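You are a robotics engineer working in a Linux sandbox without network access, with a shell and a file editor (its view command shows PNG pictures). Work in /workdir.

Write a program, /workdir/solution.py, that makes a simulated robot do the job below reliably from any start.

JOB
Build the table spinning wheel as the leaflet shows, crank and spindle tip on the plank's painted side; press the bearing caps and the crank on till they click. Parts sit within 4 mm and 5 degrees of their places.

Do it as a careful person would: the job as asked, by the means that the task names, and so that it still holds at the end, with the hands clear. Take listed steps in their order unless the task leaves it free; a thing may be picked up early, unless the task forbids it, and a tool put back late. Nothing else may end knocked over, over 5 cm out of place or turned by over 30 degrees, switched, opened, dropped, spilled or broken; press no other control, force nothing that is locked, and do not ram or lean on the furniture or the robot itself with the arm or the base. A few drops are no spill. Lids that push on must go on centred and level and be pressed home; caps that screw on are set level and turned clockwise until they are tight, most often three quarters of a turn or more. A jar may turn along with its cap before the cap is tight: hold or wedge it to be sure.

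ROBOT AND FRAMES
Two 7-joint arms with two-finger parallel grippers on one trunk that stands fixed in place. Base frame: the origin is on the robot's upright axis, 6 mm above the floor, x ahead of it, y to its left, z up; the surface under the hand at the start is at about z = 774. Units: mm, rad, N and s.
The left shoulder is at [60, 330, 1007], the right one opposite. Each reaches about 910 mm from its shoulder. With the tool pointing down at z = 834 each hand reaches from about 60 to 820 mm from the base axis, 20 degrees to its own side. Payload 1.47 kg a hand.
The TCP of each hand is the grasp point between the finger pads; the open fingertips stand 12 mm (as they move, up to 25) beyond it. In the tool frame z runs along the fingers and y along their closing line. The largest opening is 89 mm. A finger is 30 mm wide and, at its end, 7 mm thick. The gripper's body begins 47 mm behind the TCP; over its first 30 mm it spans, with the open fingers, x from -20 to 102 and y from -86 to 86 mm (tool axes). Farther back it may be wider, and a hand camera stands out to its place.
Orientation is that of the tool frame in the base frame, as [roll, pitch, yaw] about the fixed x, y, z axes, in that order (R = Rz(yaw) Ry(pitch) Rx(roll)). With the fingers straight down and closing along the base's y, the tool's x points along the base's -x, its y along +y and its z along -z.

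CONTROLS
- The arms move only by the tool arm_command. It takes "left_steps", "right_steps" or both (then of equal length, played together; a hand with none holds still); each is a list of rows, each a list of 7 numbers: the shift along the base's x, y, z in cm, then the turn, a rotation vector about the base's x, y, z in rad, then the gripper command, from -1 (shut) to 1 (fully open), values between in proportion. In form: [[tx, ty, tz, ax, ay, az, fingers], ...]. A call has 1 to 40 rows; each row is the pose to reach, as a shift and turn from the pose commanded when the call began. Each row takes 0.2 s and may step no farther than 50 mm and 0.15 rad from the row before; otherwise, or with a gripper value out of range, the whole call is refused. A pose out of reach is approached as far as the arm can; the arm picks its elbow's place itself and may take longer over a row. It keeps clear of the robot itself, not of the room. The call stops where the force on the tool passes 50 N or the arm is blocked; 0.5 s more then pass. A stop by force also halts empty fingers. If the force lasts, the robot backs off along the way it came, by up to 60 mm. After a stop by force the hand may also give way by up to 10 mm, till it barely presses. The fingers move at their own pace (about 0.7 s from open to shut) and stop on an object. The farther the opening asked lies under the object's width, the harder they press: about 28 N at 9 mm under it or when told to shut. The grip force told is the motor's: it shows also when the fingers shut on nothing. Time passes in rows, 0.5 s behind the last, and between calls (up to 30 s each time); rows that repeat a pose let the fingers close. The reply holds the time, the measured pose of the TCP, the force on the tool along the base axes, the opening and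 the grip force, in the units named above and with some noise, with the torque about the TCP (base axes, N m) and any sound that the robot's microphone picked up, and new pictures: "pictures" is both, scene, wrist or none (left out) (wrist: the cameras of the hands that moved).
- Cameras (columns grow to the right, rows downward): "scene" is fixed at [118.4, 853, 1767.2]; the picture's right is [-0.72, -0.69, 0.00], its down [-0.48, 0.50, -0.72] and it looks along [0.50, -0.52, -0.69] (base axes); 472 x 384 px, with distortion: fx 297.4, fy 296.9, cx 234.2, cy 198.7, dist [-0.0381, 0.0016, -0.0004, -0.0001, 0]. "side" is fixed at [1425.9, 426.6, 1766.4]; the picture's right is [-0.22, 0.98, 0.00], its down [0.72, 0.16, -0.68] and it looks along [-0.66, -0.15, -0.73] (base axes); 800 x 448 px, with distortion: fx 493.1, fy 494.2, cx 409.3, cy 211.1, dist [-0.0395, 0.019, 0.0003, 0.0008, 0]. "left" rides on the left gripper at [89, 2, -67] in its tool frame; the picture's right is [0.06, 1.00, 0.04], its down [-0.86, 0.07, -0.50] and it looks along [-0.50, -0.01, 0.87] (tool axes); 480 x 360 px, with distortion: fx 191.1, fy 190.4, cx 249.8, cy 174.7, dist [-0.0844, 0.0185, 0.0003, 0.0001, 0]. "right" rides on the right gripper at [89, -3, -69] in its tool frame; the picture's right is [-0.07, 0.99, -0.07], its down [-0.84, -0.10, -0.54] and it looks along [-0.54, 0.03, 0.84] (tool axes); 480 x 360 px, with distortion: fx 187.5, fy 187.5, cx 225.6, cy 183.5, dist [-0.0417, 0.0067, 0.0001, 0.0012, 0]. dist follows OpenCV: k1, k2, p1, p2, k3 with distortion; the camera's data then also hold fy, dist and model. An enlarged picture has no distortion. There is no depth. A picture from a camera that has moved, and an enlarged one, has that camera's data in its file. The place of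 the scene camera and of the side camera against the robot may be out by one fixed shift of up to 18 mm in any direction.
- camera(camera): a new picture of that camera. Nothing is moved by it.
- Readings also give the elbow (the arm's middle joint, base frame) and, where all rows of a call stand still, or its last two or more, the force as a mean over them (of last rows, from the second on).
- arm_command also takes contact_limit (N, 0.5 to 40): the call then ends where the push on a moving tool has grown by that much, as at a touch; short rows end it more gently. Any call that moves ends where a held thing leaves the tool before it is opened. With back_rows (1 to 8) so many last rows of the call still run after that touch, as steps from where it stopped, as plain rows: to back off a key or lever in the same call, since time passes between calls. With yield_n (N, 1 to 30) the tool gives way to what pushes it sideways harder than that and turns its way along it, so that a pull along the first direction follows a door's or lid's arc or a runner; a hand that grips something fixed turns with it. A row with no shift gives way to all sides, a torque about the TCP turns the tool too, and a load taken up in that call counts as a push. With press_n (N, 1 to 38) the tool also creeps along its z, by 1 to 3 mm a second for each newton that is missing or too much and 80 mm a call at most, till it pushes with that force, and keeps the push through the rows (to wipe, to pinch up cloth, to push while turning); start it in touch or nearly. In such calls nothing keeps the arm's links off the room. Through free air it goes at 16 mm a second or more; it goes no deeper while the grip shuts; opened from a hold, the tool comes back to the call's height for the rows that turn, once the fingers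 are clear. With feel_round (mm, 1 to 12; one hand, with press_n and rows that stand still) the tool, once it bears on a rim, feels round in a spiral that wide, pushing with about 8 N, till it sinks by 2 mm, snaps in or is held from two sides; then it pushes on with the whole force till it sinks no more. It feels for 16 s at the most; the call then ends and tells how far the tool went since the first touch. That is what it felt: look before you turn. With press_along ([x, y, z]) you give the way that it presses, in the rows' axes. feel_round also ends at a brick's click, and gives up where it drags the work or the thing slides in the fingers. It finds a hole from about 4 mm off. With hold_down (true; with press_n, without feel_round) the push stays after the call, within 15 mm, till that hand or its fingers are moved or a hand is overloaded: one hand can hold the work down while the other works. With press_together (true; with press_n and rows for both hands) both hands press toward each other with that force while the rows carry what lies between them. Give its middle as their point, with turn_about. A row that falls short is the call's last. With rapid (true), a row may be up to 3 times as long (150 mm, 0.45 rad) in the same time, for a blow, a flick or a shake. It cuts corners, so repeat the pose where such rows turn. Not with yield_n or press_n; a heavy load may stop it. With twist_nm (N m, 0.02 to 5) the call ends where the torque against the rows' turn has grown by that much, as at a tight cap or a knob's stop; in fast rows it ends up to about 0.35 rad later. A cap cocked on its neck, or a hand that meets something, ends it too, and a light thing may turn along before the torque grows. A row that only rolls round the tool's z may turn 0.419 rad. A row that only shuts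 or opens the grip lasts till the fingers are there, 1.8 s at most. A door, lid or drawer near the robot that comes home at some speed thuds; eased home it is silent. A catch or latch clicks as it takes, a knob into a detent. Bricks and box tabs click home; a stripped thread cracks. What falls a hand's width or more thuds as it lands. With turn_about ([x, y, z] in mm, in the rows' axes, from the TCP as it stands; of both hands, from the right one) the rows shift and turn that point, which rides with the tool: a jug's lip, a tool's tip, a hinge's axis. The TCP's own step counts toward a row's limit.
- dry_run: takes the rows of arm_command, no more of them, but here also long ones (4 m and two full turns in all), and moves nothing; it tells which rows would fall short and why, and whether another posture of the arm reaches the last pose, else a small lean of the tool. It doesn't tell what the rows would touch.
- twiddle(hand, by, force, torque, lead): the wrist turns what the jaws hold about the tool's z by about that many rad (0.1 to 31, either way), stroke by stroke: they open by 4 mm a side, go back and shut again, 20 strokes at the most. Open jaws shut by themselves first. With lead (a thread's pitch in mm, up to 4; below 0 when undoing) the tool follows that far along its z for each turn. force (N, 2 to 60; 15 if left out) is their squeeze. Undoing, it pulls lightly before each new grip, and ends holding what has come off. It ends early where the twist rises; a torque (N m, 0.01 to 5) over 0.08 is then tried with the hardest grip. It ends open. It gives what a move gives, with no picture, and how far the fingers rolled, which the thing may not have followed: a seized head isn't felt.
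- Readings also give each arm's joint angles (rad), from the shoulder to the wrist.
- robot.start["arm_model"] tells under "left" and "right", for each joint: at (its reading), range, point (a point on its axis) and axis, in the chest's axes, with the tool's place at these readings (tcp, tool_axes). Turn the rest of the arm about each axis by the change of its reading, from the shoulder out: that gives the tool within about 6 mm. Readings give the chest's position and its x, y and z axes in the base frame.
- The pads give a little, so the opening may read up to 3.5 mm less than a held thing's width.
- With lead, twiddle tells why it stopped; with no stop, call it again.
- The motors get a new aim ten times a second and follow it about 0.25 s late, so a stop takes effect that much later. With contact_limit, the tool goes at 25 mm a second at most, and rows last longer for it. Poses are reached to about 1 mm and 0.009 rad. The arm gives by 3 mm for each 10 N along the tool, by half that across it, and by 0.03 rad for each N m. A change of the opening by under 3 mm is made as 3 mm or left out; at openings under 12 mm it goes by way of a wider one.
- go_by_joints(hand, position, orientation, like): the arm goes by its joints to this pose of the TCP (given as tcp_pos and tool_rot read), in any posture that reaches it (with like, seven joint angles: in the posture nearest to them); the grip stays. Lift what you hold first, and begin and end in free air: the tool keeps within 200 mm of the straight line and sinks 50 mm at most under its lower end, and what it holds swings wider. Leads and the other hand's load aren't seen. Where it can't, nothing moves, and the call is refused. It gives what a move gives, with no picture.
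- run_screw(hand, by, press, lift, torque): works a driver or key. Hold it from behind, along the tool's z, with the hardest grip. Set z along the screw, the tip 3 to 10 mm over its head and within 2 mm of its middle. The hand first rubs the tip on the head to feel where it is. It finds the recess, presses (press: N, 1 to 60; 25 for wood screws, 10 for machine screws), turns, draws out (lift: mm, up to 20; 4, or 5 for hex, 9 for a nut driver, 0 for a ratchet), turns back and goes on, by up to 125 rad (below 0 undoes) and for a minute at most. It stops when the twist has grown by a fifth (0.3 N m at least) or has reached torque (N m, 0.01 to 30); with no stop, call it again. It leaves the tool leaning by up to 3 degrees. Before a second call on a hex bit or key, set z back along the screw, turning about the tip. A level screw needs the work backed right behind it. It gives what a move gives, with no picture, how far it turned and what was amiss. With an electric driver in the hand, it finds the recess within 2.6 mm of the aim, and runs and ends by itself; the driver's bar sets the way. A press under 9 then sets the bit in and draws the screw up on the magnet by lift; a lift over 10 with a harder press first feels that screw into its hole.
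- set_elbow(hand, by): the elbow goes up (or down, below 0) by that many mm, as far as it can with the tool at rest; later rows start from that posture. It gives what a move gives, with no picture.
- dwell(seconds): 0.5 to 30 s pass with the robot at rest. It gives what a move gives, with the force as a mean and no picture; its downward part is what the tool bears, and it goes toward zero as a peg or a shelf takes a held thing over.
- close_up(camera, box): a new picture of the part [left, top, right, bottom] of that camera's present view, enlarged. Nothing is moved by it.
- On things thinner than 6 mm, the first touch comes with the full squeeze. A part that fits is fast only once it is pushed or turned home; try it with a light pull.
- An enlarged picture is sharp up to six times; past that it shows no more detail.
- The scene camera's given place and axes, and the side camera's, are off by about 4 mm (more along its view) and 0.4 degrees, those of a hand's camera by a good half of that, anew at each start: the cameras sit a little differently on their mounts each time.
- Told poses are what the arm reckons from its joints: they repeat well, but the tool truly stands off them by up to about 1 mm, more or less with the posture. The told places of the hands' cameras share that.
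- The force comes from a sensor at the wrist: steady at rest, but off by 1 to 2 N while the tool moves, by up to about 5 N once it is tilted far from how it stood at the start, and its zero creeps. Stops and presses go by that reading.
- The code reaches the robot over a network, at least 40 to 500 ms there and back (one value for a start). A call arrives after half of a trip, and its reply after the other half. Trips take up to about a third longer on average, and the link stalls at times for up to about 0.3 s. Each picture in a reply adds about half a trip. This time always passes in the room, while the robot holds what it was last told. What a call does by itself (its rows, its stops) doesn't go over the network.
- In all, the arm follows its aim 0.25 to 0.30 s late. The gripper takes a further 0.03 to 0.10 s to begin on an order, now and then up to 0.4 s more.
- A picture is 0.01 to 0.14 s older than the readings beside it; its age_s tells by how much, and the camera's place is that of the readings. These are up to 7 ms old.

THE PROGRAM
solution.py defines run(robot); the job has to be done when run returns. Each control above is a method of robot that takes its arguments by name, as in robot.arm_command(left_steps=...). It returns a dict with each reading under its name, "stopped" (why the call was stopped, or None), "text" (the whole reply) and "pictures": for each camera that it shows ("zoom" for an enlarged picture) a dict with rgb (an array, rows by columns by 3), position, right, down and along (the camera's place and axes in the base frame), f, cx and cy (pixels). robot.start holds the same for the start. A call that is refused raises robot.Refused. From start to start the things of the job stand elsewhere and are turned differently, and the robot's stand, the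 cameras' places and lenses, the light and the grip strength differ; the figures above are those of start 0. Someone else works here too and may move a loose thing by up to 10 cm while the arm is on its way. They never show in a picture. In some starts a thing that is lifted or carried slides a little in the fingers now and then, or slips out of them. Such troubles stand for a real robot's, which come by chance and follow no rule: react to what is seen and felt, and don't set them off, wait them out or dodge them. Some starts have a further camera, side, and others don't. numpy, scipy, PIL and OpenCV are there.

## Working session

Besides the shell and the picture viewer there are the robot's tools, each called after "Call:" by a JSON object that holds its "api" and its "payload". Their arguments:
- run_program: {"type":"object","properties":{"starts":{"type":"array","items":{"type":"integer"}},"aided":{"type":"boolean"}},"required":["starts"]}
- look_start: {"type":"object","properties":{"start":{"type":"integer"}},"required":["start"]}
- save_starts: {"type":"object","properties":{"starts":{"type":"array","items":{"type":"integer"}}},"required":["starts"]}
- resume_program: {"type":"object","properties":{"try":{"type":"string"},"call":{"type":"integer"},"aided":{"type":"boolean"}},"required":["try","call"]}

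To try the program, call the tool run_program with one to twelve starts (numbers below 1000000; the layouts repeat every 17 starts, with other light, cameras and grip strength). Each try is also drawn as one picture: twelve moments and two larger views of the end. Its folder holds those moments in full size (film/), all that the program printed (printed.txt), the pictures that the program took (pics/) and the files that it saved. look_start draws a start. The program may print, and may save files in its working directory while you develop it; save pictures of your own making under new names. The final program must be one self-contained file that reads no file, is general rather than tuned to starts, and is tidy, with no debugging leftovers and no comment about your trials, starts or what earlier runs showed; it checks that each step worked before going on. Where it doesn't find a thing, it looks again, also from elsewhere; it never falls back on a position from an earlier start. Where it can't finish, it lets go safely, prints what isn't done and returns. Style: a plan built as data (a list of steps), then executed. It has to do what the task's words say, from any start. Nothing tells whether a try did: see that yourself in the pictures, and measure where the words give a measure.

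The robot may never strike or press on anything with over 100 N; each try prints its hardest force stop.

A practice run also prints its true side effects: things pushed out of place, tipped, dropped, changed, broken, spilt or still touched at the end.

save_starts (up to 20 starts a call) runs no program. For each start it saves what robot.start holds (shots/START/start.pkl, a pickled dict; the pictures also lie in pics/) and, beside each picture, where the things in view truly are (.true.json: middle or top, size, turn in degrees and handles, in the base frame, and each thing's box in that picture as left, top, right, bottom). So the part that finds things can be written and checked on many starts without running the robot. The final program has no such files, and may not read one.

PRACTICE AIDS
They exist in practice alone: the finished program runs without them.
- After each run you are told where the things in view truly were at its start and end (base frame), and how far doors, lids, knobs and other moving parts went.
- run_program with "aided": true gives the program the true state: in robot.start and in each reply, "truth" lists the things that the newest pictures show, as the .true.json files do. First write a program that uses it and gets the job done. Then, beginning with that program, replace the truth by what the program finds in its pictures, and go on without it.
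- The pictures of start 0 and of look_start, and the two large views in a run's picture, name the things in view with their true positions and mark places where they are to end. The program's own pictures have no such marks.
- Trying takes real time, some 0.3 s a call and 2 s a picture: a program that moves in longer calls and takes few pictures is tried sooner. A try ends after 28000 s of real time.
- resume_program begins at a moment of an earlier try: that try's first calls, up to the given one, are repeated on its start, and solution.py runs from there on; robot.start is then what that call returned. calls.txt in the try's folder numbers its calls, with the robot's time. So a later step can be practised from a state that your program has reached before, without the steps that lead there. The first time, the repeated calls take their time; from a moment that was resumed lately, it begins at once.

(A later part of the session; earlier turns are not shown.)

```bash
cd /workdir && cat src/d_*.py src/e_*.py src/f_*.py
```

```text
# ---------------------------------------------------------------------------- seeing

DIRECTIONS = 12
Fit = namedtuple("Fit", "pose support seen information")


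def camera_pose(picture):
    axes = np.column_stack([picture["right"], picture["down"], picture["along"]])
    return pose(rot(rotvec(axes)), picture["position"])


def ramp(value, low, high):
    return np.clip((value - low) / (high - low), 0, 1)


def colour_likeness(rgb):
    """For each of COLOURS, how well each pixel agrees with it (0 to 1)."""
    hue, saturation, value = cv2.split(cv2.cvtColor(rgb, cv2.COLOR_RGB2HSV))

    def band(low, high, soft):
        off = abs((hue - (low + high) / 2 + 180) % 360 - 180) - (high - low) / 2
        return ramp(off, soft, 0)

    lit = ramp(value, 0.06, 0.14)
    return [lit * like for like in (
        band(22, 46, 8) * ramp(saturation, 0.05, 0.15),
        band(5, 30, 10) * ramp(saturation, 0.2, 0.45),
        band(-25, 12, 10) * ramp(saturation, 0.35, 0.55),
        band(75, 185, 25) * ramp(saturation, 0.1, 0.25),
        band(200, 255, 20) * ramp(saturation, 0.2, 0.35),
        ramp(saturation, 0.6, 0.4) * ramp(value, 0.15, 0.35),
        band(39, 60, 8) * ramp(saturation, 0.35, 0.55))]


class View:
    """An enlarged picture of a hand camera, with the camera's corrected pose."""

    def __init__(self, picture, correction, balance):
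        self.told = camera_pose(picture)
        self.pose = self.told @ correction
        self.f = picture["f"]
        self.centre = np.array([picture["cx"], picture["cy"]]) - 0.5
        self.rgb = np.asarray(picture["rgb"], np.float32) / 255
        self.size = np.array(self.rgb.shape[1::-1])
        self.lab = cv2.GaussianBlur(cv2.cvtColor(self.rgb, cv2.COLOR_RGB2Lab), (0, 0), 0.8)
        self.balance = balance
        self.cached_cues = {}

    @property
    def eye(self):
        return self.pose[:3, 3]

    def local(self, points):
        return (points - self.eye) @ self.pose[:3, :3]

    def project(self, points):
        local = self.local(points)
        return local[..., :2] / np.maximum(local[..., 2:], 1) * self.f + self.centre

    def pixel_size(self, points):
        return np.maximum(self.local(points)[..., 2], 1) / self.f

    def frames(self, points):
        pixels = self.project(points)
        return ((pixels > 2) & (pixels < self.size - 3)).all(-1)

    def on_level(self, pixels, z):
        rays = np.column_stack([(pixels - self.centre) / self.f, np.ones(len(pixels))]) @ self.pose[:3, :3].T
        return self.eye + rays * ((z - self.eye[2]) / np.minimum(rays[:, 2:], -1e-3))

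    def unhidden(self, shape, frame, points, blockers):
        """Which of these points of the shape show in the picture."""
        points = apply(frame, points)
        keep = self.frames(points)
        for solid, place in [(shape, frame), *(blocker for blocker in blockers if blocker[0] is not shape)]:
            back = inv(place)
            keep[keep] = ~solid.hides(apply(back, points[keep]), apply(back, self.eye), -0.25 if solid is shape else -1)
        return keep

    def edges(self, shape, frame, blockers, most=None):
        """The visible edge points, their normals in the picture, and which way along them is brighter."""
        rows = thinned(shape.edges(apply(inv(frame), self.eye)), most)
        rows = rows[self.unhidden(shape, frame, rows[:, :3], blockers)]
        points = apply(frame, rows[:, :3])
        pixels = self.project(points)
        along = self.project(points + rows[:, 3:6] @ frame[:3, :3].T) - pixels
        normals = unit(along)[:, ::-1] * [1, -1]
        bright = np.sign(dot(self.project(points + rows[:, 6:] @ frame[:3, :3].T) - pixels, normals))
        keep = norm(along, axis=1) * self.pixel_size(points) > 0.25
        return points[keep], normals[keep], bright[keep]

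    def skin(self, shape, frame, blockers, most=None):
        rows = thinned(shape.skin, most)
        rows = rows[self.unhidden(shape, frame, rows[:, :3], blockers)]
        return apply(frame, rows[:, :3]), rows[:, 3].astype(int)

    def match(self, points, normals, bright, reach):
        """How far along its normal (mm) each point's edge shows, and how clearly (0 to 1)."""
        size = self.pixel_size(points)
        width = np.maximum(reach / size, 1.2)[:, None]
        half = int(min(np.median(width) * 1.5, 30)) + 3
        offsets = np.arange(-half, half + 1.0)
        line = self.project(points)[:, None] + normals[:, None] * offsets[:, None]
        aside = (normals[:, ::-1] * [1, -1])[:, None]
        profile = sum(cv2.remap(self.lab, (line + aside * k).astype(np.float32), None, cv2.INTER_LINEAR,
                                borderMode=cv2.BORDER_REPLICATE) for k in (-2, -0.7, 0.7, 2)) / 4
        change = profile[:, 2:] - profile[:, :-2]
        strength = norm(change, axis=2)
        before, here, after = strength[:, :-2], strength[:, 1:-1], strength[:, 2:]
        peak = (here >= before) & (here > after) & (change[:, 1:-1, 0] * bright[:, None] >= 0)
        where = offsets[2:-2] + 0.5 * (before - after) / np.minimum(before - 2 * here + after, -1e-6) * peak
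        clarity = peak * here ** 2 / (here ** 2 + 3.5 ** 2) * (abs(where) < 1.5 * width)
        best = np.arange(len(points)), (clarity * here ** 0.3 * np.exp(-(where / width) ** 2)).argmax(1)
        return where[best] * size, clarity[best]

    def cues(self, shrink):
        """Maps of the shrunk picture: an edge in each direction, then the likeness to each colour."""
        if shrink not in self.cached_cues:
            rgb = cv2.resize(self.rgb, None, fx=1 / shrink, fy=1 / shrink, interpolation=cv2.INTER_AREA)
            lab = cv2.GaussianBlur(cv2.cvtColor(rgb, cv2.COLOR_RGB2Lab), (0, 0), 0.6)
            gx, gy = (cv2.Scharr(lab, -1, *order) / 16 for order in ((1, 0), (0, 1)))
            xx, xy, yy = dot(gx, gx), dot(gx, gy), dot(gy, gy)
            total = xx + yy + 1e-6
            maps = []
            for c, s, _ in circle(2 * DIRECTIONS)[:DIRECTIONS]:
                share = (xx * c * c + 2 * xy * c * s + yy * s * s) / total
                edge = cv2.dilate(share ** 6 * total / (total + 5.0 ** 2), np.ones((2, 2)))
                maps.append(cv2.blur(edge, (2, 2), anchor=(0, 0)))
            maps = np.pad(np.array(maps + colour_likeness(rgb * np.float32(self.balance))), ((0, 0), (1, 1), (1, 1)))
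            self.cached_cues[shrink] = (maps * 255).astype(np.uint8)
        return self.cached_cues[shrink]

    def likeness(self, shape, frame, shifts, step, blockers):
        """How well the picture agrees with the shape at each shift of its pose (0 to 1)."""
        shrink = max(1.0, round(2 * 0.6 * step / self.pixel_size(apply(frame, shape.middle))) / 2)
        cues = self.cues(shrink)
        moves = (shifts @ self.pose[:3, :3]).astype(np.float32)
        centre = ((self.centre + 0.5) / shrink + 1).astype(np.float32)

        def mean_cue(points, channels):
            if len(points) < 6:
                return np.zeros(len(shifts))
            local = self.local(points).astype(np.float32)
            gain = np.float32(self.f / shrink) / np.maximum(local[:, 2:] + moves[:, 2], 1)
            u, v = (np.clip((local[:, k, None] + moves[:, k]) * gain + centre[k], 0, cues.shape[2 - k] - 1)
                    .astype(np.int32) for k in (0, 1))
            index = (channels.astype(np.int32)[:, None] * cues.shape[1] + v) * cues.shape[2] + u
            return cues.take(index).sum(0, dtype=np.int32) / (255 * (len(points) + 2))

        points, normals, _ = self.edges(shape, frame, blockers, 200)
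        directions = np.rint(np.arctan2(normals[:, 1], normals[:, 0]) * DIRECTIONS / PI) % DIRECTIONS
        spots, colours = self.skin(shape, frame, blockers, 80)
        return mean_cue(points, directions) * (0.3 + 0.7 * mean_cue(spots, DIRECTIONS + colours))


def thinned(rows, most):
    if most is None or len(rows) <= most:
        return rows
    return rows[(np.arange(most) * 0.6180339887 % 1 * len(rows)).astype(int)]


def fit(shape, start, sights, slack, axes=np.eye(3), pivot=None, reaches=(3, 2, 1.2, 0.8, 0.6)):
    """Moves a pose till the shape's edges lie on those of the pictures.

    sights are pairs of a view and what may hide the shape in it. slack is how far the start may
    be off: three shifts along the axes, then three turns round them at the pivot.
    """
    pivot = shape.middle if pivot is None else pivot
    frame = start.copy()
    whiten = np.kron(np.eye(2), axes.T) / np.asarray(slack, float)[:, None]
    for reach in reaches:
        centre = apply(frame, pivot)
        rows = []
        for view, blockers in sights:
            points, normals, bright = view.edges(shape, frame, blockers)
            if len(points):
                slopes = (view.project(points) - view.centre) / view.f
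                push = np.column_stack([normals, -dot(normals, slopes)]) @ view.pose[:3, :3].T
                rows.append(np.column_stack([push, np.cross(points - centre, push), view.pixel_size(points),
                                             *view.match(points, normals, bright, reach)]))
        if not rows:
            return Fit(start, 0.0, 0, np.zeros((6, 6)))
        rows = np.vstack(rows)
        jacobian, (size, gap, clarity) = rows[:, :6], rows[:, 6:].T
        drift = whiten @ np.r_[centre - apply(start, pivot), rotvec(frame @ inv(start))]
        move = np.zeros(6)
        for tolerance in (1.5, 0.8, 0.5, 0.4):
            miss = (gap - jacobian @ move) / (tolerance * np.maximum(reach, 1.5 * size))
            weighted = jacobian.T * (clarity / (1 + miss ** 2) ** 2 / (0.5 ** 2 + size ** 2))
            move = np.linalg.solve(weighted @ jacobian + whiten.T @ whiten, weighted @ gap - whiten.T @ drift)
        frame = shifted(turned(frame, rot(move[3:]), centre), move[:3])
    support = np.mean(clarity * (abs(gap - jacobian @ move) < np.maximum(0.5, size)))
    return Fit(frame, support, len(rows), weighted @ jacobian)


# ---------------------------------------------------------------------------- the gripper

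FULL_OPENING = 89.0
LEAST_GAP = 1.5


def fingertip(opening):
    """How far the fingertips stand beyond the TCP; they swing on links 55 mm long."""
    return np.sqrt(55 ** 2 - (opening / 2 - 8.9) ** 2) - 30


def gripper_boxes(opening):
    """The hand as boxes (x range, y range, z range) in the tool frame; the first twelve are the fingers."""
    tip, pad = fingertip(opening), opening / 2
    finger = [((-15, 15), (pad, pad + 7), (tip - 38, tip)),
              ((-8, 8), (pad + 7, pad + 14), (tip - 50, tip - 8)),
              ((-15, 15), (pad + 4, pad + 19), (tip - 53, tip - 38)),
              ((-15, 15), (pad + 6, pad + 28), (tip - 62, tip - 49)),
              ((-12, 12), (pad + 8, pad + 49 - opening / 13), (tip - 85, tip - 58)),
              ((-15, 15), (10, max(pad + 8, 26)), (-50, tip - 50))]
    boxes = [(xs, sorted(side * y for y in ys), zs) for xs, ys, zs in finger for side in (-1, 1)]
    return np.array(boxes + [((-21, 21), (-50, 50), (-75, -47)),
                             ((-29, 29), (-51, 51), (-105, -75)),
                             ((-38, 38), (-51, 51), (-150, -105)),
                             ((-56, -29), (-18, 18), (-118, -78)),
                             ((78, 112), (-17, 17), (-96, -59)),
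                             ((38, 85), (-8, 8), (-125, -85)),
                             ((-46, 46), (-46, 46), (-290, -150))], np.float32)


@lru_cache(None)
def gripper_shape(opening):
    """What the hand hides from its own camera."""
    shape = Shape()
    for box in gripper_boxes(opening)[:13]:
        shape.solid(grid(*(box + [-1.8, 1.8])))
    return shape


@lru_cache(None)
def gripper_points(opening):
    points = []
    for box in gripper_boxes(opening):
        spacing = 8 if box[2, 1] > -40 else 15
        inside = grid(*[np.linspace(low, high, int((high - low) / spacing) + 2) for low, high in box])
        points.append(inside[np.isclose(inside[:, :, None], box).any((1, 2))])
    return np.vstack(points)


def gripper_gap(tool, opening, cloud):
    """The distance from the hand to the nearest of the points, up to 20 mm."""
    local = ((cloud - tool[:3, 3]) @ tool[:3, :3]).astype(np.float32)
    local = local[(abs(local - [28, 0, -130]) < [104, opening / 2 + 70, 175]).all(1)]
    boxes = gripper_boxes(opening)
    outside = np.maximum(abs(local[:, None] - boxes.mean(2)) - np.ptp(boxes, axis=2) / 2, 0)
    return float(np.sqrt(np.einsum("pbk,pbk->pb", outside, outside).min(initial=400)))


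def passing_gap(tools, opening, cloud):
    """How near the hand comes to the points on straight ways through the poses."""
    points = np.vstack([apply(tool, gripper_points(opening)) for tool in tools])
    cloud = cloud[((cloud > points.min(0) - 20) & (cloud < points.max(0) + 20)).all(1)]
    least = gripper_gap(tools[0], opening, cloud)
    for a, b in zip(tools, tools[1:]):
        count = int(np.ceil(norm((b - a)[:3, 3]) / 12))
        for k in range(count):
            if least < LEAST_GAP:
                return least
            least = min(least, gripper_gap(part_way(a, b, (k + 1) / count), opening, cloud))
    return least


# ---------------------------------------------------------------------------- the arms

UPPER_ARM, ELBOW_OFFSET, FOREARM, FOREARM_OFFSET, WRIST_OFFSET, HAND_LENGTH = 293, 52.5, 342.5, 77.5, 76, 246.8
LONGEST_STRETCH = 636
LINK_RADIUS = 56
DOWN = np.diag([1.0, -1.0, -1.0])
Posture = namedtuple("Posture", "stretch bend twist roll radial wrist elbow")


class Trouble(Exception):
    """Something did not go as planned; the step may be tried again."""


class OutOfReach(Trouble):
    """No hand gets to the place of a part."""


class Arm:
    """One arm with its gripper and camera. All arms share the newest readings."""

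    def __init__(self, robot, name, readings):
        self.robot, self.name, self.readings = robot, name, readings
        self.side = 1 if name == "left" else -1
        self.shoulder = np.add(readings["chest position"], robot.start["arm_model"][name]["point"][0])
        self.lens = robot.start["pictures"].get(name) or robot.camera(camera=name)["pictures"][name]
        self.mount = inv(self.pose) @ camera_pose(self.lens)
        self.correction, self.balance = np.eye(4), np.ones(3)
        self.asked_opening = self.opening
        self.rest = pose(rot(Z * 0.6 * self.side) @ DOWN, self.shoulder + [410, 310 * self.side, 120])
        self.load, self.way_back, self.heard_click = None, [], False

    def reading(self, what):
        return np.array(self.readings[f"{self.name}_{what}"], float)

    @property
    def pose(self):
        return pose(Rotation.from_euler("xyz", self.reading("tool_rot")).as_matrix(), self.reading("tcp_pos"))

    @property
    def opening(self):
        return float(self.reading("gripper_width"))

    @property
    def parked(self):
        return norm((self.pose - self.rest)[:3, 3]) < 30

    @property
    def dropped(self):
        return bool(self.load) and self.opening < 0.4 * self.load.width

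    @property
    def force(self):
        return self.reading("ft_force")

    @property
    def body(self):
        """Points on the hand and on what it holds, in the tool frame."""
        hand = gripper_points(round(max(self.opening, self.asked_opening)))
        return np.vstack([hand, apply(self.load.offset, thinned(self.load.part.shape.cloud, 1500))]) if self.load else hand

    def posture(self, tools):
        """The arm's posture, elbow up, for one tool pose or many."""
        x, z, position = (tools[..., :3, k] for k in (0, 2, 3))
        upper, fore = np.hypot(UPPER_ARM, ELBOW_OFFSET), np.hypot(FOREARM, FOREARM_OFFSET)
        flange = position - HAND_LENGTH * z - self.shoulder
        forearm = unit(flange * [1, 1, 0])
        for _ in range(7):
            radial = unit(forearm - dot(forearm, z)[..., None] * z)
            wrist = flange - WRIST_OFFSET * radial
            stretch, out = norm(wrist, axis=-1), unit(wrist * [1, 1, 0])
            corner = np.arccos(np.clip((fore ** 2 + stretch ** 2 - upper ** 2) / (2 * fore * stretch), -1, 1))
            slope = (angle(wrist, Z) + corner)[..., None]
            lean = slope + np.arctan2(FOREARM_OFFSET, FOREARM)
            forearm = out * np.sin(lean) + Z * np.cos(lean)
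        elbow = wrist - fore * (out * np.sin(slope) + Z * np.cos(slope))
        roll = np.arctan2(dot(np.cross(radial, x), z), dot(radial, x))
        twist = angle(np.cross(forearm, z), np.cross(Z, out))
        return Posture(stretch, angle(forearm, z), twist, roll, radial, wrist + self.shoulder, elbow + self.shoulder)

    def strain(self, tools, leeway=0):
        """A cost for awkward postures; infinite where the pose is out of reach."""
        posture = self.posture(tools)
        out = norm((posture.wrist - self.shoulder)[..., :2], axis=-1)
        cost = (0.1 * abs(posture.roll) + 3 * np.maximum(abs(posture.roll) - 2.6, 0)
                + 0.02 * np.maximum(posture.stretch - 600, 0) + 2 * np.maximum(0.7 - posture.bend, 0)
                + 0.005 * np.maximum(280 - out, 0))
        reached = ((posture.stretch < LONGEST_STRETCH + 5 * leeway) & (posture.twist < 1.6 + 0.3 * leeway)
                   & (posture.bend > 0.35 - 0.15 * leeway) & (posture.bend < 2.8)
                   & (out > 210 - 30 * leeway) & (posture.wrist[..., 0] > 180 - 20 * leeway))
        return np.where(reached, cost, np.inf)

    def eased(self, tools, pivots):
        """The poses, leant about the pivots toward the shoulder where the arm would be overstretched."""
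        for _ in range(2):
            posture = self.posture(tools)
            axis = np.cross(unit(posture.wrist - self.shoulder), posture.wrist + WRIST_OFFSET * posture.radial - pivots)
            by = np.clip((posture.stretch - LONGEST_STRETCH) / np.maximum(norm(axis, axis=-1), 100), 0, 0.12)
            turn, tools = rot(unit(axis) * by[..., None]), shifted(tools, -pivots)
            tools[..., :3, :] = turn @ tools[..., :3, :]
            tools = shifted(tools, pivots)
        return tools

    def links(self, tools):
        """Points along the middle of the wrist and the forearm."""
        posture = self.posture(tools)
        flange = posture.wrist + WRIST_OFFSET * posture.radial
        return np.concatenate([np.linspace(flange, posture.wrist, 3, axis=-2),
                               np.linspace(posture.wrist, posture.elbow, 10, axis=-2)], axis=-2)

    def spine(self, tools):
        """Points along the middle of the whole arm, and in its camera."""
        hand = np.vstack([np.outer(np.linspace(-250, 0, 6), Z), self.mount[:3, 3]])
        return np.concatenate([carried(tools, hand), self.links(tools)], axis=-2)

    def cloud(self, tool, body):
        """Points on the whole arm, with the tool at that pose."""
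        ball = np.vstack([circle(16) * np.cos(up) + Z * np.sin(up) for up in np.linspace(-1.2, 1.2, 7)])
        return np.vstack([apply(tool, body), *(centre + ball * LINK_RADIUS for centre in self.links(tool))])

    def sweep(self, stations):
        """Closely spaced poses through four stations, with the wrist rolling the way its joint allows."""
        rolls = self.posture(np.array(stations)).roll
        wound = -self.side * self.reading("joint angles")[6]
        rolls = np.r_[np.unwrap([wound, *rolls[:2]])[1:], np.unwrap(rolls[:1:-1])[::-1]]
        path = [stations[0][None]]
        for a, b, roll_a, roll_b in zip(stations, stations[1:], rolls, rolls[1:]):
            distance = norm((b - a)[:3, 3])
            count = int(max(distance / 12, (abs(roll_b - roll_a) + 2 * angle(a[:3, 2], b[:3, 2])) / 0.07)) + 1
            share = np.arange(1, count + 1) / count
            tools = a + (b - a) * share[:, None, None]
            z = tools[:, :3, 2] = unit(tools[:, :3, 2])
            roll, radial = (roll_a + (roll_b - roll_a) * share)[:, None], self.posture(tools).radial
            tools[:, :3, 0] = radial * np.cos(roll) + np.cross(z, radial) * np.sin(roll)
            tools[:, :3, 1] = np.cross(z, tools[:, :3, 0])
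            path.append(tools)
        return np.concatenate(path)

    def steps(self, rows):
        """Rows of shift (mm) and turn from the commanded pose, as the robot takes them."""
        fingers = float(np.clip(2 * self.asked_opening / FULL_OPENING - 1, -1, 1))
        return {f"{self.name}_steps": [[*(np.array(row) / [10, 10, 10, 1, 1, 1]).tolist(), fingers] for row in rows]}

    def command(self, rows, **options):
        return self.digest(self.robot.arm_command(**self.steps(rows), **options))

    def digest(self, reply):
        self.readings.update(reply)
        self.heard_click |= bool(re.search(r"heard:.*(snap|click)", reply["text"]))
        if self.dropped:
            raise Trouble(f"the {self.load.part.kind.name} left the fingers")
        return reply

    def follow(self, path, pace=35.0, turn_pace=0.13):
        """Moves through the poses in free air, by at most so much a row."""
        path = np.array([self.pose, *path])
        moves = np.array([motion(a, b) for a, b in zip(path, path[1:])])
        lengths = np.maximum(norm(moves[:, :3], axis=1) / pace, norm(moves[:, 3:], axis=1) / turn_pace)
        marks = np.r_[0, np.cumsum(lengths + 1e-9)]
        ease = min(0.5, marks[-1] / 3)
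        stops = np.r_[np.linspace(ease, marks[-1] - ease, int(marks[-1] - 2 * ease) + 2), marks[-1]]
        poses = []
        for place in np.interp(stops, marks, np.arange(len(marks))):
            k = min(int(place), len(moves) - 1)
            poses.append(part_way(path[k], path[k + 1], place - k))
        base = path[0]
        for first in range(0, len(poses), 40):
            chunk = poses[first:first + 40]
            reply = self.command([motion(base, tool) for tool in chunk])
            base = chunk[-1]
            if reply["stopped"]:
                raise Trouble(reply["stopped"])
            if "out of reach" in reply["text"]:
                raise Trouble(f"the {self.name} arm fell short")

    def nudge(self, shift, turn=(0, 0, 0), pace=20.0, **options):
        count = min(40, int(max(norm(shift) / pace, norm(turn) / 0.1)) + 1)
        return self.command(np.outer(np.arange(1, count + 1) / count, np.r_[shift, turn]), **options)

    def settle(self, target, point=(0, 0, 0)):
        """Goes to a pose nearby and corrects it till the given point of the tool frame is right."""
        for _ in range(3):
            if (norm(apply(target, point) - apply(self.pose, point)) < 0.3
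                    and norm(rotvec(target @ inv(self.pose))) < 0.008):
                return
            self.follow([target], pace=15)

    def grip(self, opening):
        self.asked_opening = min(opening, FULL_OPENING)
        return self.command(np.zeros((2, 6)))

    def unwind(self):
        """Brings the elbow back over the line from shoulder to wrist; only in free air."""
        posture, joints = self.posture(self.pose), self.reading("joint angles")
        out = unit((posture.wrist - self.shoulder) * [1, 1, 0])
        upper = posture.elbow - self.shoulder
        like = [-self.side * np.arctan2(out[1], out[0]),
                np.arctan2(upper @ out, upper[2]) - np.arctan2(ELBOW_OFFSET, UPPER_ARM),
                0, joints[3], 0, posture.bend, -self.side * np.clip(posture.roll, -2.9, 2.9)]
        self.digest(self.robot.go_by_joints(hand=self.name, position=self.reading("tcp_pos").tolist(),
                                            orientation=self.reading("tool_rot").tolist(),
                                            like=[float(joint) for joint in like]))

    def look(self, points, margin=6.0):
        """An enlarged picture that takes in the points and so many mm round them."""
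        camera, lens = self.pose @ self.mount @ self.correction, self.lens
        local = apply(inv(camera), np.atleast_2d(points))
        local = np.vstack([local + way * margin for way in circle(4)])
        slopes = np.clip(local[:, :2] / np.maximum(local[:, 2:], 10), -1.4, 1.4)
        squared = dot(slopes, slopes)[:, None]
        k1, k2 = lens.get("dist", (0, 0))[:2]
        pixels = slopes * (1 + k1 * squared + k2 * squared ** 2) * lens["f"] + [lens["cx"], lens["cy"]]
        size = np.array(lens["rgb"].shape[1::-1])
        low, high = np.clip(pixels.min(0), 0, size), np.clip(pixels.max(0), 0, size)
        half = size / 2 * max(((high - low) / size).max(), 1 / 6)
        middle = np.clip((low + high) / 2, half, size - half)
        box = np.rint(np.r_[middle - half, middle + half]).astype(int).tolist()
        return View(self.robot.close_up(camera=self.name, box=box)["pictures"]["zoom"], self.correction, self.balance)

    def viewpoints(self, target, distance):
        """Tool poses from which the camera has the target in its free field at that distance."""
        choices = grid(np.arange(24) * PI / 12, np.arange(-0.8, 0.5, 0.2), (-0.35, 0, 0.35), (-0.45, -0.1))
        tools = np.tile(np.eye(4), (len(choices), 1, 1))
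        tools[:, :3, :3] = Rotation.from_euler("ZYX", choices[:, :3]).as_matrix() @ DOWN
        seen_at = apply(self.mount, unit(np.outer(choices[:, 3], Y) + Z) * distance)
        tools[:, :3, 3] = target - np.einsum("nij,nj->ni", tools[:, :3, :3], seen_at)
        return tools[np.isfinite(self.strain(tools))]
```

```bash
cd /workdir && cat src/g_*.py src/h_*.py src/j_*.py
```

```text
# ---------------------------------------------------------------------------- finding things

SOCKETS = np.array([(x, y, 0.0) for x, y in (*TALL_SOCKETS, *SHORT_SOCKETS, DISTAFF_HOLE)])
BOARD_COLOUR = np.array([0.75, 0.63, 0.42])


def white_balance(view, board_points):
    """The gains that give the board its usual colour."""
    columns, rows = np.rint(view.project(board_points[view.frames(board_points)])).astype(int).T
    return BOARD_COLOUR / np.median(view.rgb[rows, columns], axis=0)


def plan_view(view, image, centre, half, cell):
    """The image as seen straight from above on the level of centre, and the place of each cell."""
    steps = np.arange(-half, half, cell)
    places = (grid(steps, steps, [0]) + centre).reshape(len(steps), len(steps), 3)
    pixels = view.project(places).astype(np.float32)
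    return cv2.remap(image, pixels, None, cv2.INTER_LINEAR, borderMode=cv2.BORDER_REPLICATE), places


def spot_plank(view, centre, scale):
    """A rough pose of the plank from its five dark sockets in bright frames, or None."""
    light, places = plan_view(view, np.ascontiguousarray(view.lab[..., 0]), centre, 450, 1.5)
    frames = cv2.dilate(light, np.ones((6, 6)))
    around = np.sort([np.roll(frames, np.rint(way[:2] * 7).astype(int), (0, 1)) for way in circle(8)], axis=0)[1]
    hole = cv2.GaussianBlur(light, (0, 0), 2.2)
    contrast = cv2.GaussianBlur((around - hole) / (around + 15), (0, 0), 1)
    peaks = np.argwhere((contrast == cv2.dilate(contrast, np.ones((11, 11)))) & (contrast > 0.2))
    peaks = peaks[np.argsort(-contrast[tuple(peaks.T)])[:60]]
    spots, pattern = places[tuple(peaks.T)] @ [1, 1j, 0], SOCKETS @ [1, 1j, 0] * scale
    best, found = 3.5, None
    for a, b in itertools.permutations(spots, 2):
        gain = (b - a) / (pattern[3] - pattern[0])
        if 0.85 < abs(gain) < 1.15:
            matched = spots[abs((a + gain * (pattern - pattern[0]))[:, None] - spots).argmin(1)]
            gain, origin = np.polyfit(pattern, matched, 1)
            miss = abs(gain * pattern + origin - matched).max()
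            if miss < best:
                position = view.eye + ([origin.real, origin.imag, centre[2]] - view.eye) / abs(gain)
                best, found = miss, pose(rot(Z * np.angle(gain)), position)
    return found


Sighting = namedtuple("Sighting", "arm camera plank scale information")


def calibrate(sightings, arms, felt_heights=()):
    """The plank's pose and size and the cameras' true seats, from views of the plank and touches on it."""
    arm_noise = np.diag([0.3, 0.3, 0.3, 0.0007, 0.0007, 0.0007]) ** 2
    whiteners = [inv(np.linalg.cholesky(inv(seen.information) + arm_noise)) for seen in sightings]

    def unpack(x):
        seats = {arm: pose(rot(seat[3:]), seat[:3]) for arm, seat in zip(arms, x[5:].reshape(-1, 6))}
        return pose(rot(Z * x[3]), x[:3]), x[4], seats

    def misses(x):
        plank, scale, seats = unpack(x)
        rows = [x[5:] / ([4, 4, 8, 0.006, 0.006, 0.006] * len(arms)), [(scale - USUAL_SCALE) / 0.03],
                np.subtract(felt_heights, plank[2, 3]) / 0.4]
        for seen, whiten in zip(sightings, whiteners):
            found = seen.camera @ seats[seen.arm] @ scaled(seen.plank, scale / seen.scale)
            rows.append(whiten @ np.r_[(found - plank)[:3, 3], rotvec(found @ inv(plank))])
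        return np.concatenate(rows)

    last = sightings[-1].camera @ sightings[-1].plank
    start = np.r_[last[:3, 3], heading(last), sightings[-1].scale, np.zeros(6 * len(arms))]
    solution = least_squares(misses, start, x_scale="jac")
    return *unpack(solution.x), abs(solution.fun).max()


def resting(shape, down):
    """The shape's pose when it rests on z = 0 with that direction down."""
    rotation = swing(down, -Z)
    return pose(rotation, [*(rotation @ -shape.middle)[:2], -(shape.corners @ rotation[2]).min()])


def headings(frame, turns, count):
    """The pose turned about the vertical in so many steps, but for those that look alike."""
    span = 2 * PI / (turns if abs(frame[2, 2]) > 0.99 else 1)
    count = max(1, round(count * span / (2 * PI))) if span > 1 else 1
    return [pose(rot(Z * span * k / count)) @ frame for k in range(count)]


def search(shape, turns, rests, spots, sights, step, most=5):
    """The likeliest distinct poses of a shape that rests in one of these ways on one of the spots."""
    found = []
    tiles = np.unique(spots // (40 * step), axis=0, return_inverse=True)[1].ravel()
    frames = [frame for rest in rests for frame in
              headings(rest, turns, 3.5 * norm(apply(rest, shape.corners)[:, :2], axis=1).max() / step)]
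    for tile in (spots[tiles == k] for k in np.unique(tiles)):
        middle = tile.mean(0)
        for frame in frames:
            scores = np.mean([np.sqrt(view.likeness(shape, shifted(frame, middle), tile - middle, step, []))
                              for view, _ in sights], axis=0)
            found.append((scores.max(), shifted(frame, tile[scores.argmax()])))
    distinct = []
    for _, frame in sorted(found, key=lambda entry: -entry[0]):
        if len(distinct) < most and all(norm(apply(frame - other, shape.corners), axis=1).max() > 4 * step
                                        for other in distinct):
            distinct.append(frame)
    return distinct


def agreement(shape, result, sights):
    """How well a fitted shape's edges and colours agree with the pictures (0 to 1)."""
    likes = [np.zeros(1)]
    for view, blockers in sights:
        spots, colours = view.skin(shape, result.pose, blockers, 300)
        columns, rows = np.rint(view.project(spots) + 1).astype(int).T
        likes.append(view.cues(1.0)[DIRECTIONS + colours, rows, columns] / 255)
    colour = np.concatenate(likes).mean() if len(shape.skin) else 1
    return result.support * min(1, result.seen / 30) * (0.3 + 0.7 * colour)


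def refit(shape, frame, sights, slack, axes=np.eye(3), pivot=None):
    """The pose and agreement of a shape that may have slid and turned a little in the plane of the first two axes."""
    pivot = shape.middle if pivot is None else pivot
    shifts = grid(np.arange(-12, 13), np.arange(-12, 13), [0]) @ axes.T
    pitch = min(0.08, 2 / norm(shape.corners - pivot, axis=1).max())
    starts = [turned(frame, rot(axes[:, 2] * pitch * k), apply(frame, pivot)) for k in range(-7, 8)]
    scores = np.array([sum(view.likeness(shape, start, shifts, 1.3, blockers) for view, blockers in sights)
                       for start in starts])
    start, shift = np.unravel_index(scores.argmax(), scores.shape)
    stayed, moved = (fit(shape, start, sights, slack, axes, pivot, (2.5, 2, 1.5, 1, 0.8, 0.6))
                     for start in (frame, shifted(starts[start], shifts[shift])))
    best = moved if agreement(shape, moved, sights) > 1.1 * agreement(shape, stayed, sights) else stayed
    return best.pose, agreement(shape, best, sights)


# ---------------------------------------------------------------------------- the bench and the ways over it

TABLE_HEIGHT = 774.0
CELL, MAP_CORNER, MAP_CELLS = 4.0, np.array([-100, -1100]), (350, 550)
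LOW_CLUTTER, SIDE_CLUTTER, TALLEST_PART, BACK_CLUTTER = 80, 110, 220, 330
BACK_SLOPE = 1.8


@dataclass(eq=False)
class Thing:
    shape: Shape
    pose: np.ndarray
    kind: Kind = None

    @property
    def middle(self):
        return apply(self.pose, self.shape.middle)

    @property
    def corners(self):
        return apply(self.pose, self.shape.corners)

    @property
    def cloud(self):
        return apply(self.pose, self.shape.cloud)


@dataclass
class Load:
    part: Thing
    offset: np.ndarray  # the part's pose in the tool frame
    width: float
    bias: float = None  # how much farther off than it is the camera sees it
    aim: np.ndarray = None  # the pose of the tool that was found free for putting it in
    tries: int = 0


def cells(points):
    index = np.clip(np.rint((points[..., :2] - MAP_CORNER) / CELL).astype(int), 0, np.subtract(MAP_CELLS, 1))
    return index[..., 0], index[..., 1]


def footprint(points):
    outline = cv2.convexHull(np.stack(cells(points)[::-1], 1).astype(np.int32))
    return cv2.fillConvexPoly(np.zeros(MAP_CELLS, np.uint8), outline, 1)


class Bench:
    """All that is known to stand on the table."""

    def __init__(self):
        self.table, self.scale, self.surveyed = TABLE_HEIGHT, USUAL_SCALE, False
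        self.plank, self.boards, self.cradles, self.holes, self.parts = None, [], [], [], []

    @property
    def supports(self):
        return [self.plank, *self.boards] if self.plank else []

    def slide(self, support, frame):
        """Notes that the plank or a board has gone to that pose, with all that stands on it."""
        by, area = frame @ inv(support.pose), footprint(support.corners)
        for thing in self.parts + self.cradles:
            if area[cells(thing.pose[:3, 3])]:
                thing.pose = by @ thing.pose
        self.holes = [apply(by, hole) if area[cells(hole)] else hole for hole in self.holes]
        support.pose = frame

    def levels(self):
        """A height map of the table, the plank and the boards."""
        levels = np.full(MAP_CELLS, self.table, np.float32)
        for support in self.supports:
            levels[footprint(support.corners) > 0] = support.pose[2, 3]
        return levels

    def ground(self):
        """The levels, and round the work a bank that covers whatever else may stand there."""
        x = (MAP_CORNER[0] + CELL * np.indices(MAP_CELLS)[0]).astype(np.float32)
        if not self.surveyed:
            return self.table + np.clip(BACK_SLOPE * (x - 720), TALLEST_PART, BACK_CLUTTER)
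        strays = [part.middle + circle(8) * (part.shape.radius + 40)
                  for part in self.parts if part.corners[:, 2].min() < self.table + 3]
        corners = np.vstack([support.corners for support in self.supports] + strays)
        work = footprint(np.vstack([corners, corners * [0, 1, 1]]))
        outside = cv2.distanceTransform(1 - work, cv2.DIST_L2, 5) * CELL
        back = min(board.corners[:, 0].max() for board in self.boards)
        bank = np.minimum(BACK_SLOPE * outside + 10 * (outside > 0),
                          np.clip(BACK_SLOPE * (x - back + 30), SIDE_CLUTTER, BACK_CLUTTER))
        return np.maximum(cv2.dilate(self.levels(), np.ones((3, 3))), self.table + bank).astype(np.float32)


class Obstacles:
    """The bench as it stands now, without one part and with further points, for planning moves."""

    def __init__(self, bench, without=None, further=np.zeros((0, 3))):
        self.bench, self.ground = bench, bench.ground()
        self.parts = [part for part in bench.parts if part is not without]
        clouds = [thing.cloud for thing in self.parts + bench.cradles]
        clouds += [support.cloud[support.shape.cloud[:, 2] > 1] for support in bench.supports]
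        self.cloud = np.vstack([further, *clouds])
        self.tops = {0: np.maximum(self.ground, bench.table + LOW_CLUTTER)}
        np.maximum.at(self.tops[0], cells(self.cloud), self.cloud[:, 2])

    def rise(self, points, margin):
        if margin not in self.tops:
            disc = cv2.getStructuringElement(cv2.MORPH_ELLIPSE, (2 * round(margin / CELL) + 1,) * 2)
            self.tops[margin] = cv2.dilate(self.tops[0], disc) + margin
        return (self.tops[margin][cells(points)] - points[..., 2]).max(-1, initial=0)

    def lifted(self, arm, tools, margin, body=None):
        """The poses, raised till the hand, its load and the forearm keep that margin over everything."""
        body = arm.body if body is None else body
        for _ in range(2):
            points = carried(tools, body)
            rise = np.multiply.outer(np.maximum(self.rise(points, margin), self.rise(arm.links(tools), LINK_RADIUS)), Z)
            lowest = np.take_along_axis(points, points[..., 2:].argmin(-2)[..., None], -2)[..., 0, :]
            tools = arm.eased(shifted(tools, rise), lowest + rise)
        return tools

    def hidden_share(self, points, eye):
        hidden = np.zeros(len(points), bool)
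        for part in self.parts:
            hidden |= part.shape.hides(apply(inv(part.pose), points), apply(inv(part.pose), eye), -1)
        return hidden.mean()

    def route(self, arm, goal):
        """Poses that lead from over the hand's place to over the goal, or None."""
        ends = [self.lifted(arm, end, 8) for end in (arm.pose, goal)]
        for margin, radius in itertools.product((24, 12), (np.inf, 640, 560, 480)):
            outs = [(end[:3, 3] - arm.shoulder) * [1, 1, 0] for end in ends]
            drawn_in = [shifted(end, -unit(out) * max(norm(out) - radius, 0)) for end, out in zip(ends, outs)]
            path = self.lifted(arm, arm.sweep([ends[0], *drawn_in, ends[1]]), margin)
            z = path[:, 2, 3]
            z[:] = np.minimum(np.maximum.accumulate(z), np.maximum.accumulate(z[::-1])[::-1])
            path = arm.eased(path, path[:, :3, 3])
            if np.isfinite(arm.strain(path, leeway=1)).all():
                return [*path, ends[1]]
        return None


# ---------------------------------------------------------------------------- moving about

TOUCH = 5.0


class Mover:
    """Takes the hands from place to place over the bench."""

    def __init__(self, robot):
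        readings = dict(robot.start)
        self.robot, self.bench = robot, Bench()
        self.arms = [Arm(robot, name, readings) for name in ("left", "right")]
        self.latest = self.arms[0]

    def other(self, arm):
        return self.arms[1 - self.arms.index(arm)]

    def viewer(self, point):
        """The arm to look at the point with; one that holds something stays over the work."""
        return min(self.arms, key=lambda arm: norm(point - arm.shoulder) - 200 * bool(arm.load))

    def obstacles(self, arm):
        other = self.other(arm)
        return Obstacles(self.bench) if other.parked else Obstacles(self.bench, further=other.cloud(other.pose, other.body))

    def withdraw(self, arm):
        """Takes the hand slowly out the way it came in, and up from among the things."""
        way_back, arm.way_back = arm.way_back, []
        if way_back:
            arm.follow(way_back, pace=12)
        above = self.obstacles(arm).lifted(arm, arm.pose, 8)
        if above[2, 3] > arm.pose[2, 3] + 2:
            arm.follow([above], pace=14)

    def travel(self, arm, goal):
        self.park(self.other(arm))
        self.cross(arm, goal)

    def cross(self, arm, goal):
        """Goes over everything to the goal, the last stretch down by feel."""
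        self.withdraw(arm)
        path = self.obstacles(arm).route(arm, goal)
        if path is None:
            raise Trouble(f"the {arm.name} hand has no free way")
        self.latest = arm
        arm.follow(path)
        self.creep(arm, goal)

    def creep(self, arm, goal):
        by = motion(arm.pose, goal)
        if norm(by[:3]) > 2 and arm.nudge(by[:3], by[3:], contact_limit=TOUCH)["stopped"]:
            raise Trouble(f"the {arm.name} hand met something")

    def park(self, arm):
        if not arm.parked:
            self.cross(arm, arm.rest)
            if abs(arm.reading("joint angles")[2]) > 0.8 and not arm.load:
                arm.unwind()

    def park_both(self):
        for arm in (self.latest, self.other(self.latest)):
            self.park(arm)

    def go_to_see(self, arm, target, distance, preference):
        """Brings the arm's camera to the free viewpoint that costs least by preference(tools, eyes)."""
        self.park(self.other(arm))
        obstacles = self.obstacles(arm)
        tools = [arm.viewpoints(target, distance * farther) for farther in (1, 1.25, 1.6)]
        costs = np.concatenate([np.full(len(ring), float(k)) for k, ring in enumerate(tools)])
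        tools = np.concatenate(tools)
        costs += arm.strain(tools) + preference(tools, (tools @ arm.mount)[:, :3, 3])
        for tool in tools[np.argsort(costs)]:
            if obstacles.lifted(arm, tool, 24)[2, 3] < tool[2, 3] + 1 and obstacles.route(arm, tool):
                return self.cross(arm, tool)
        raise Trouble(f"the {arm.name} camera cannot get a view")
```

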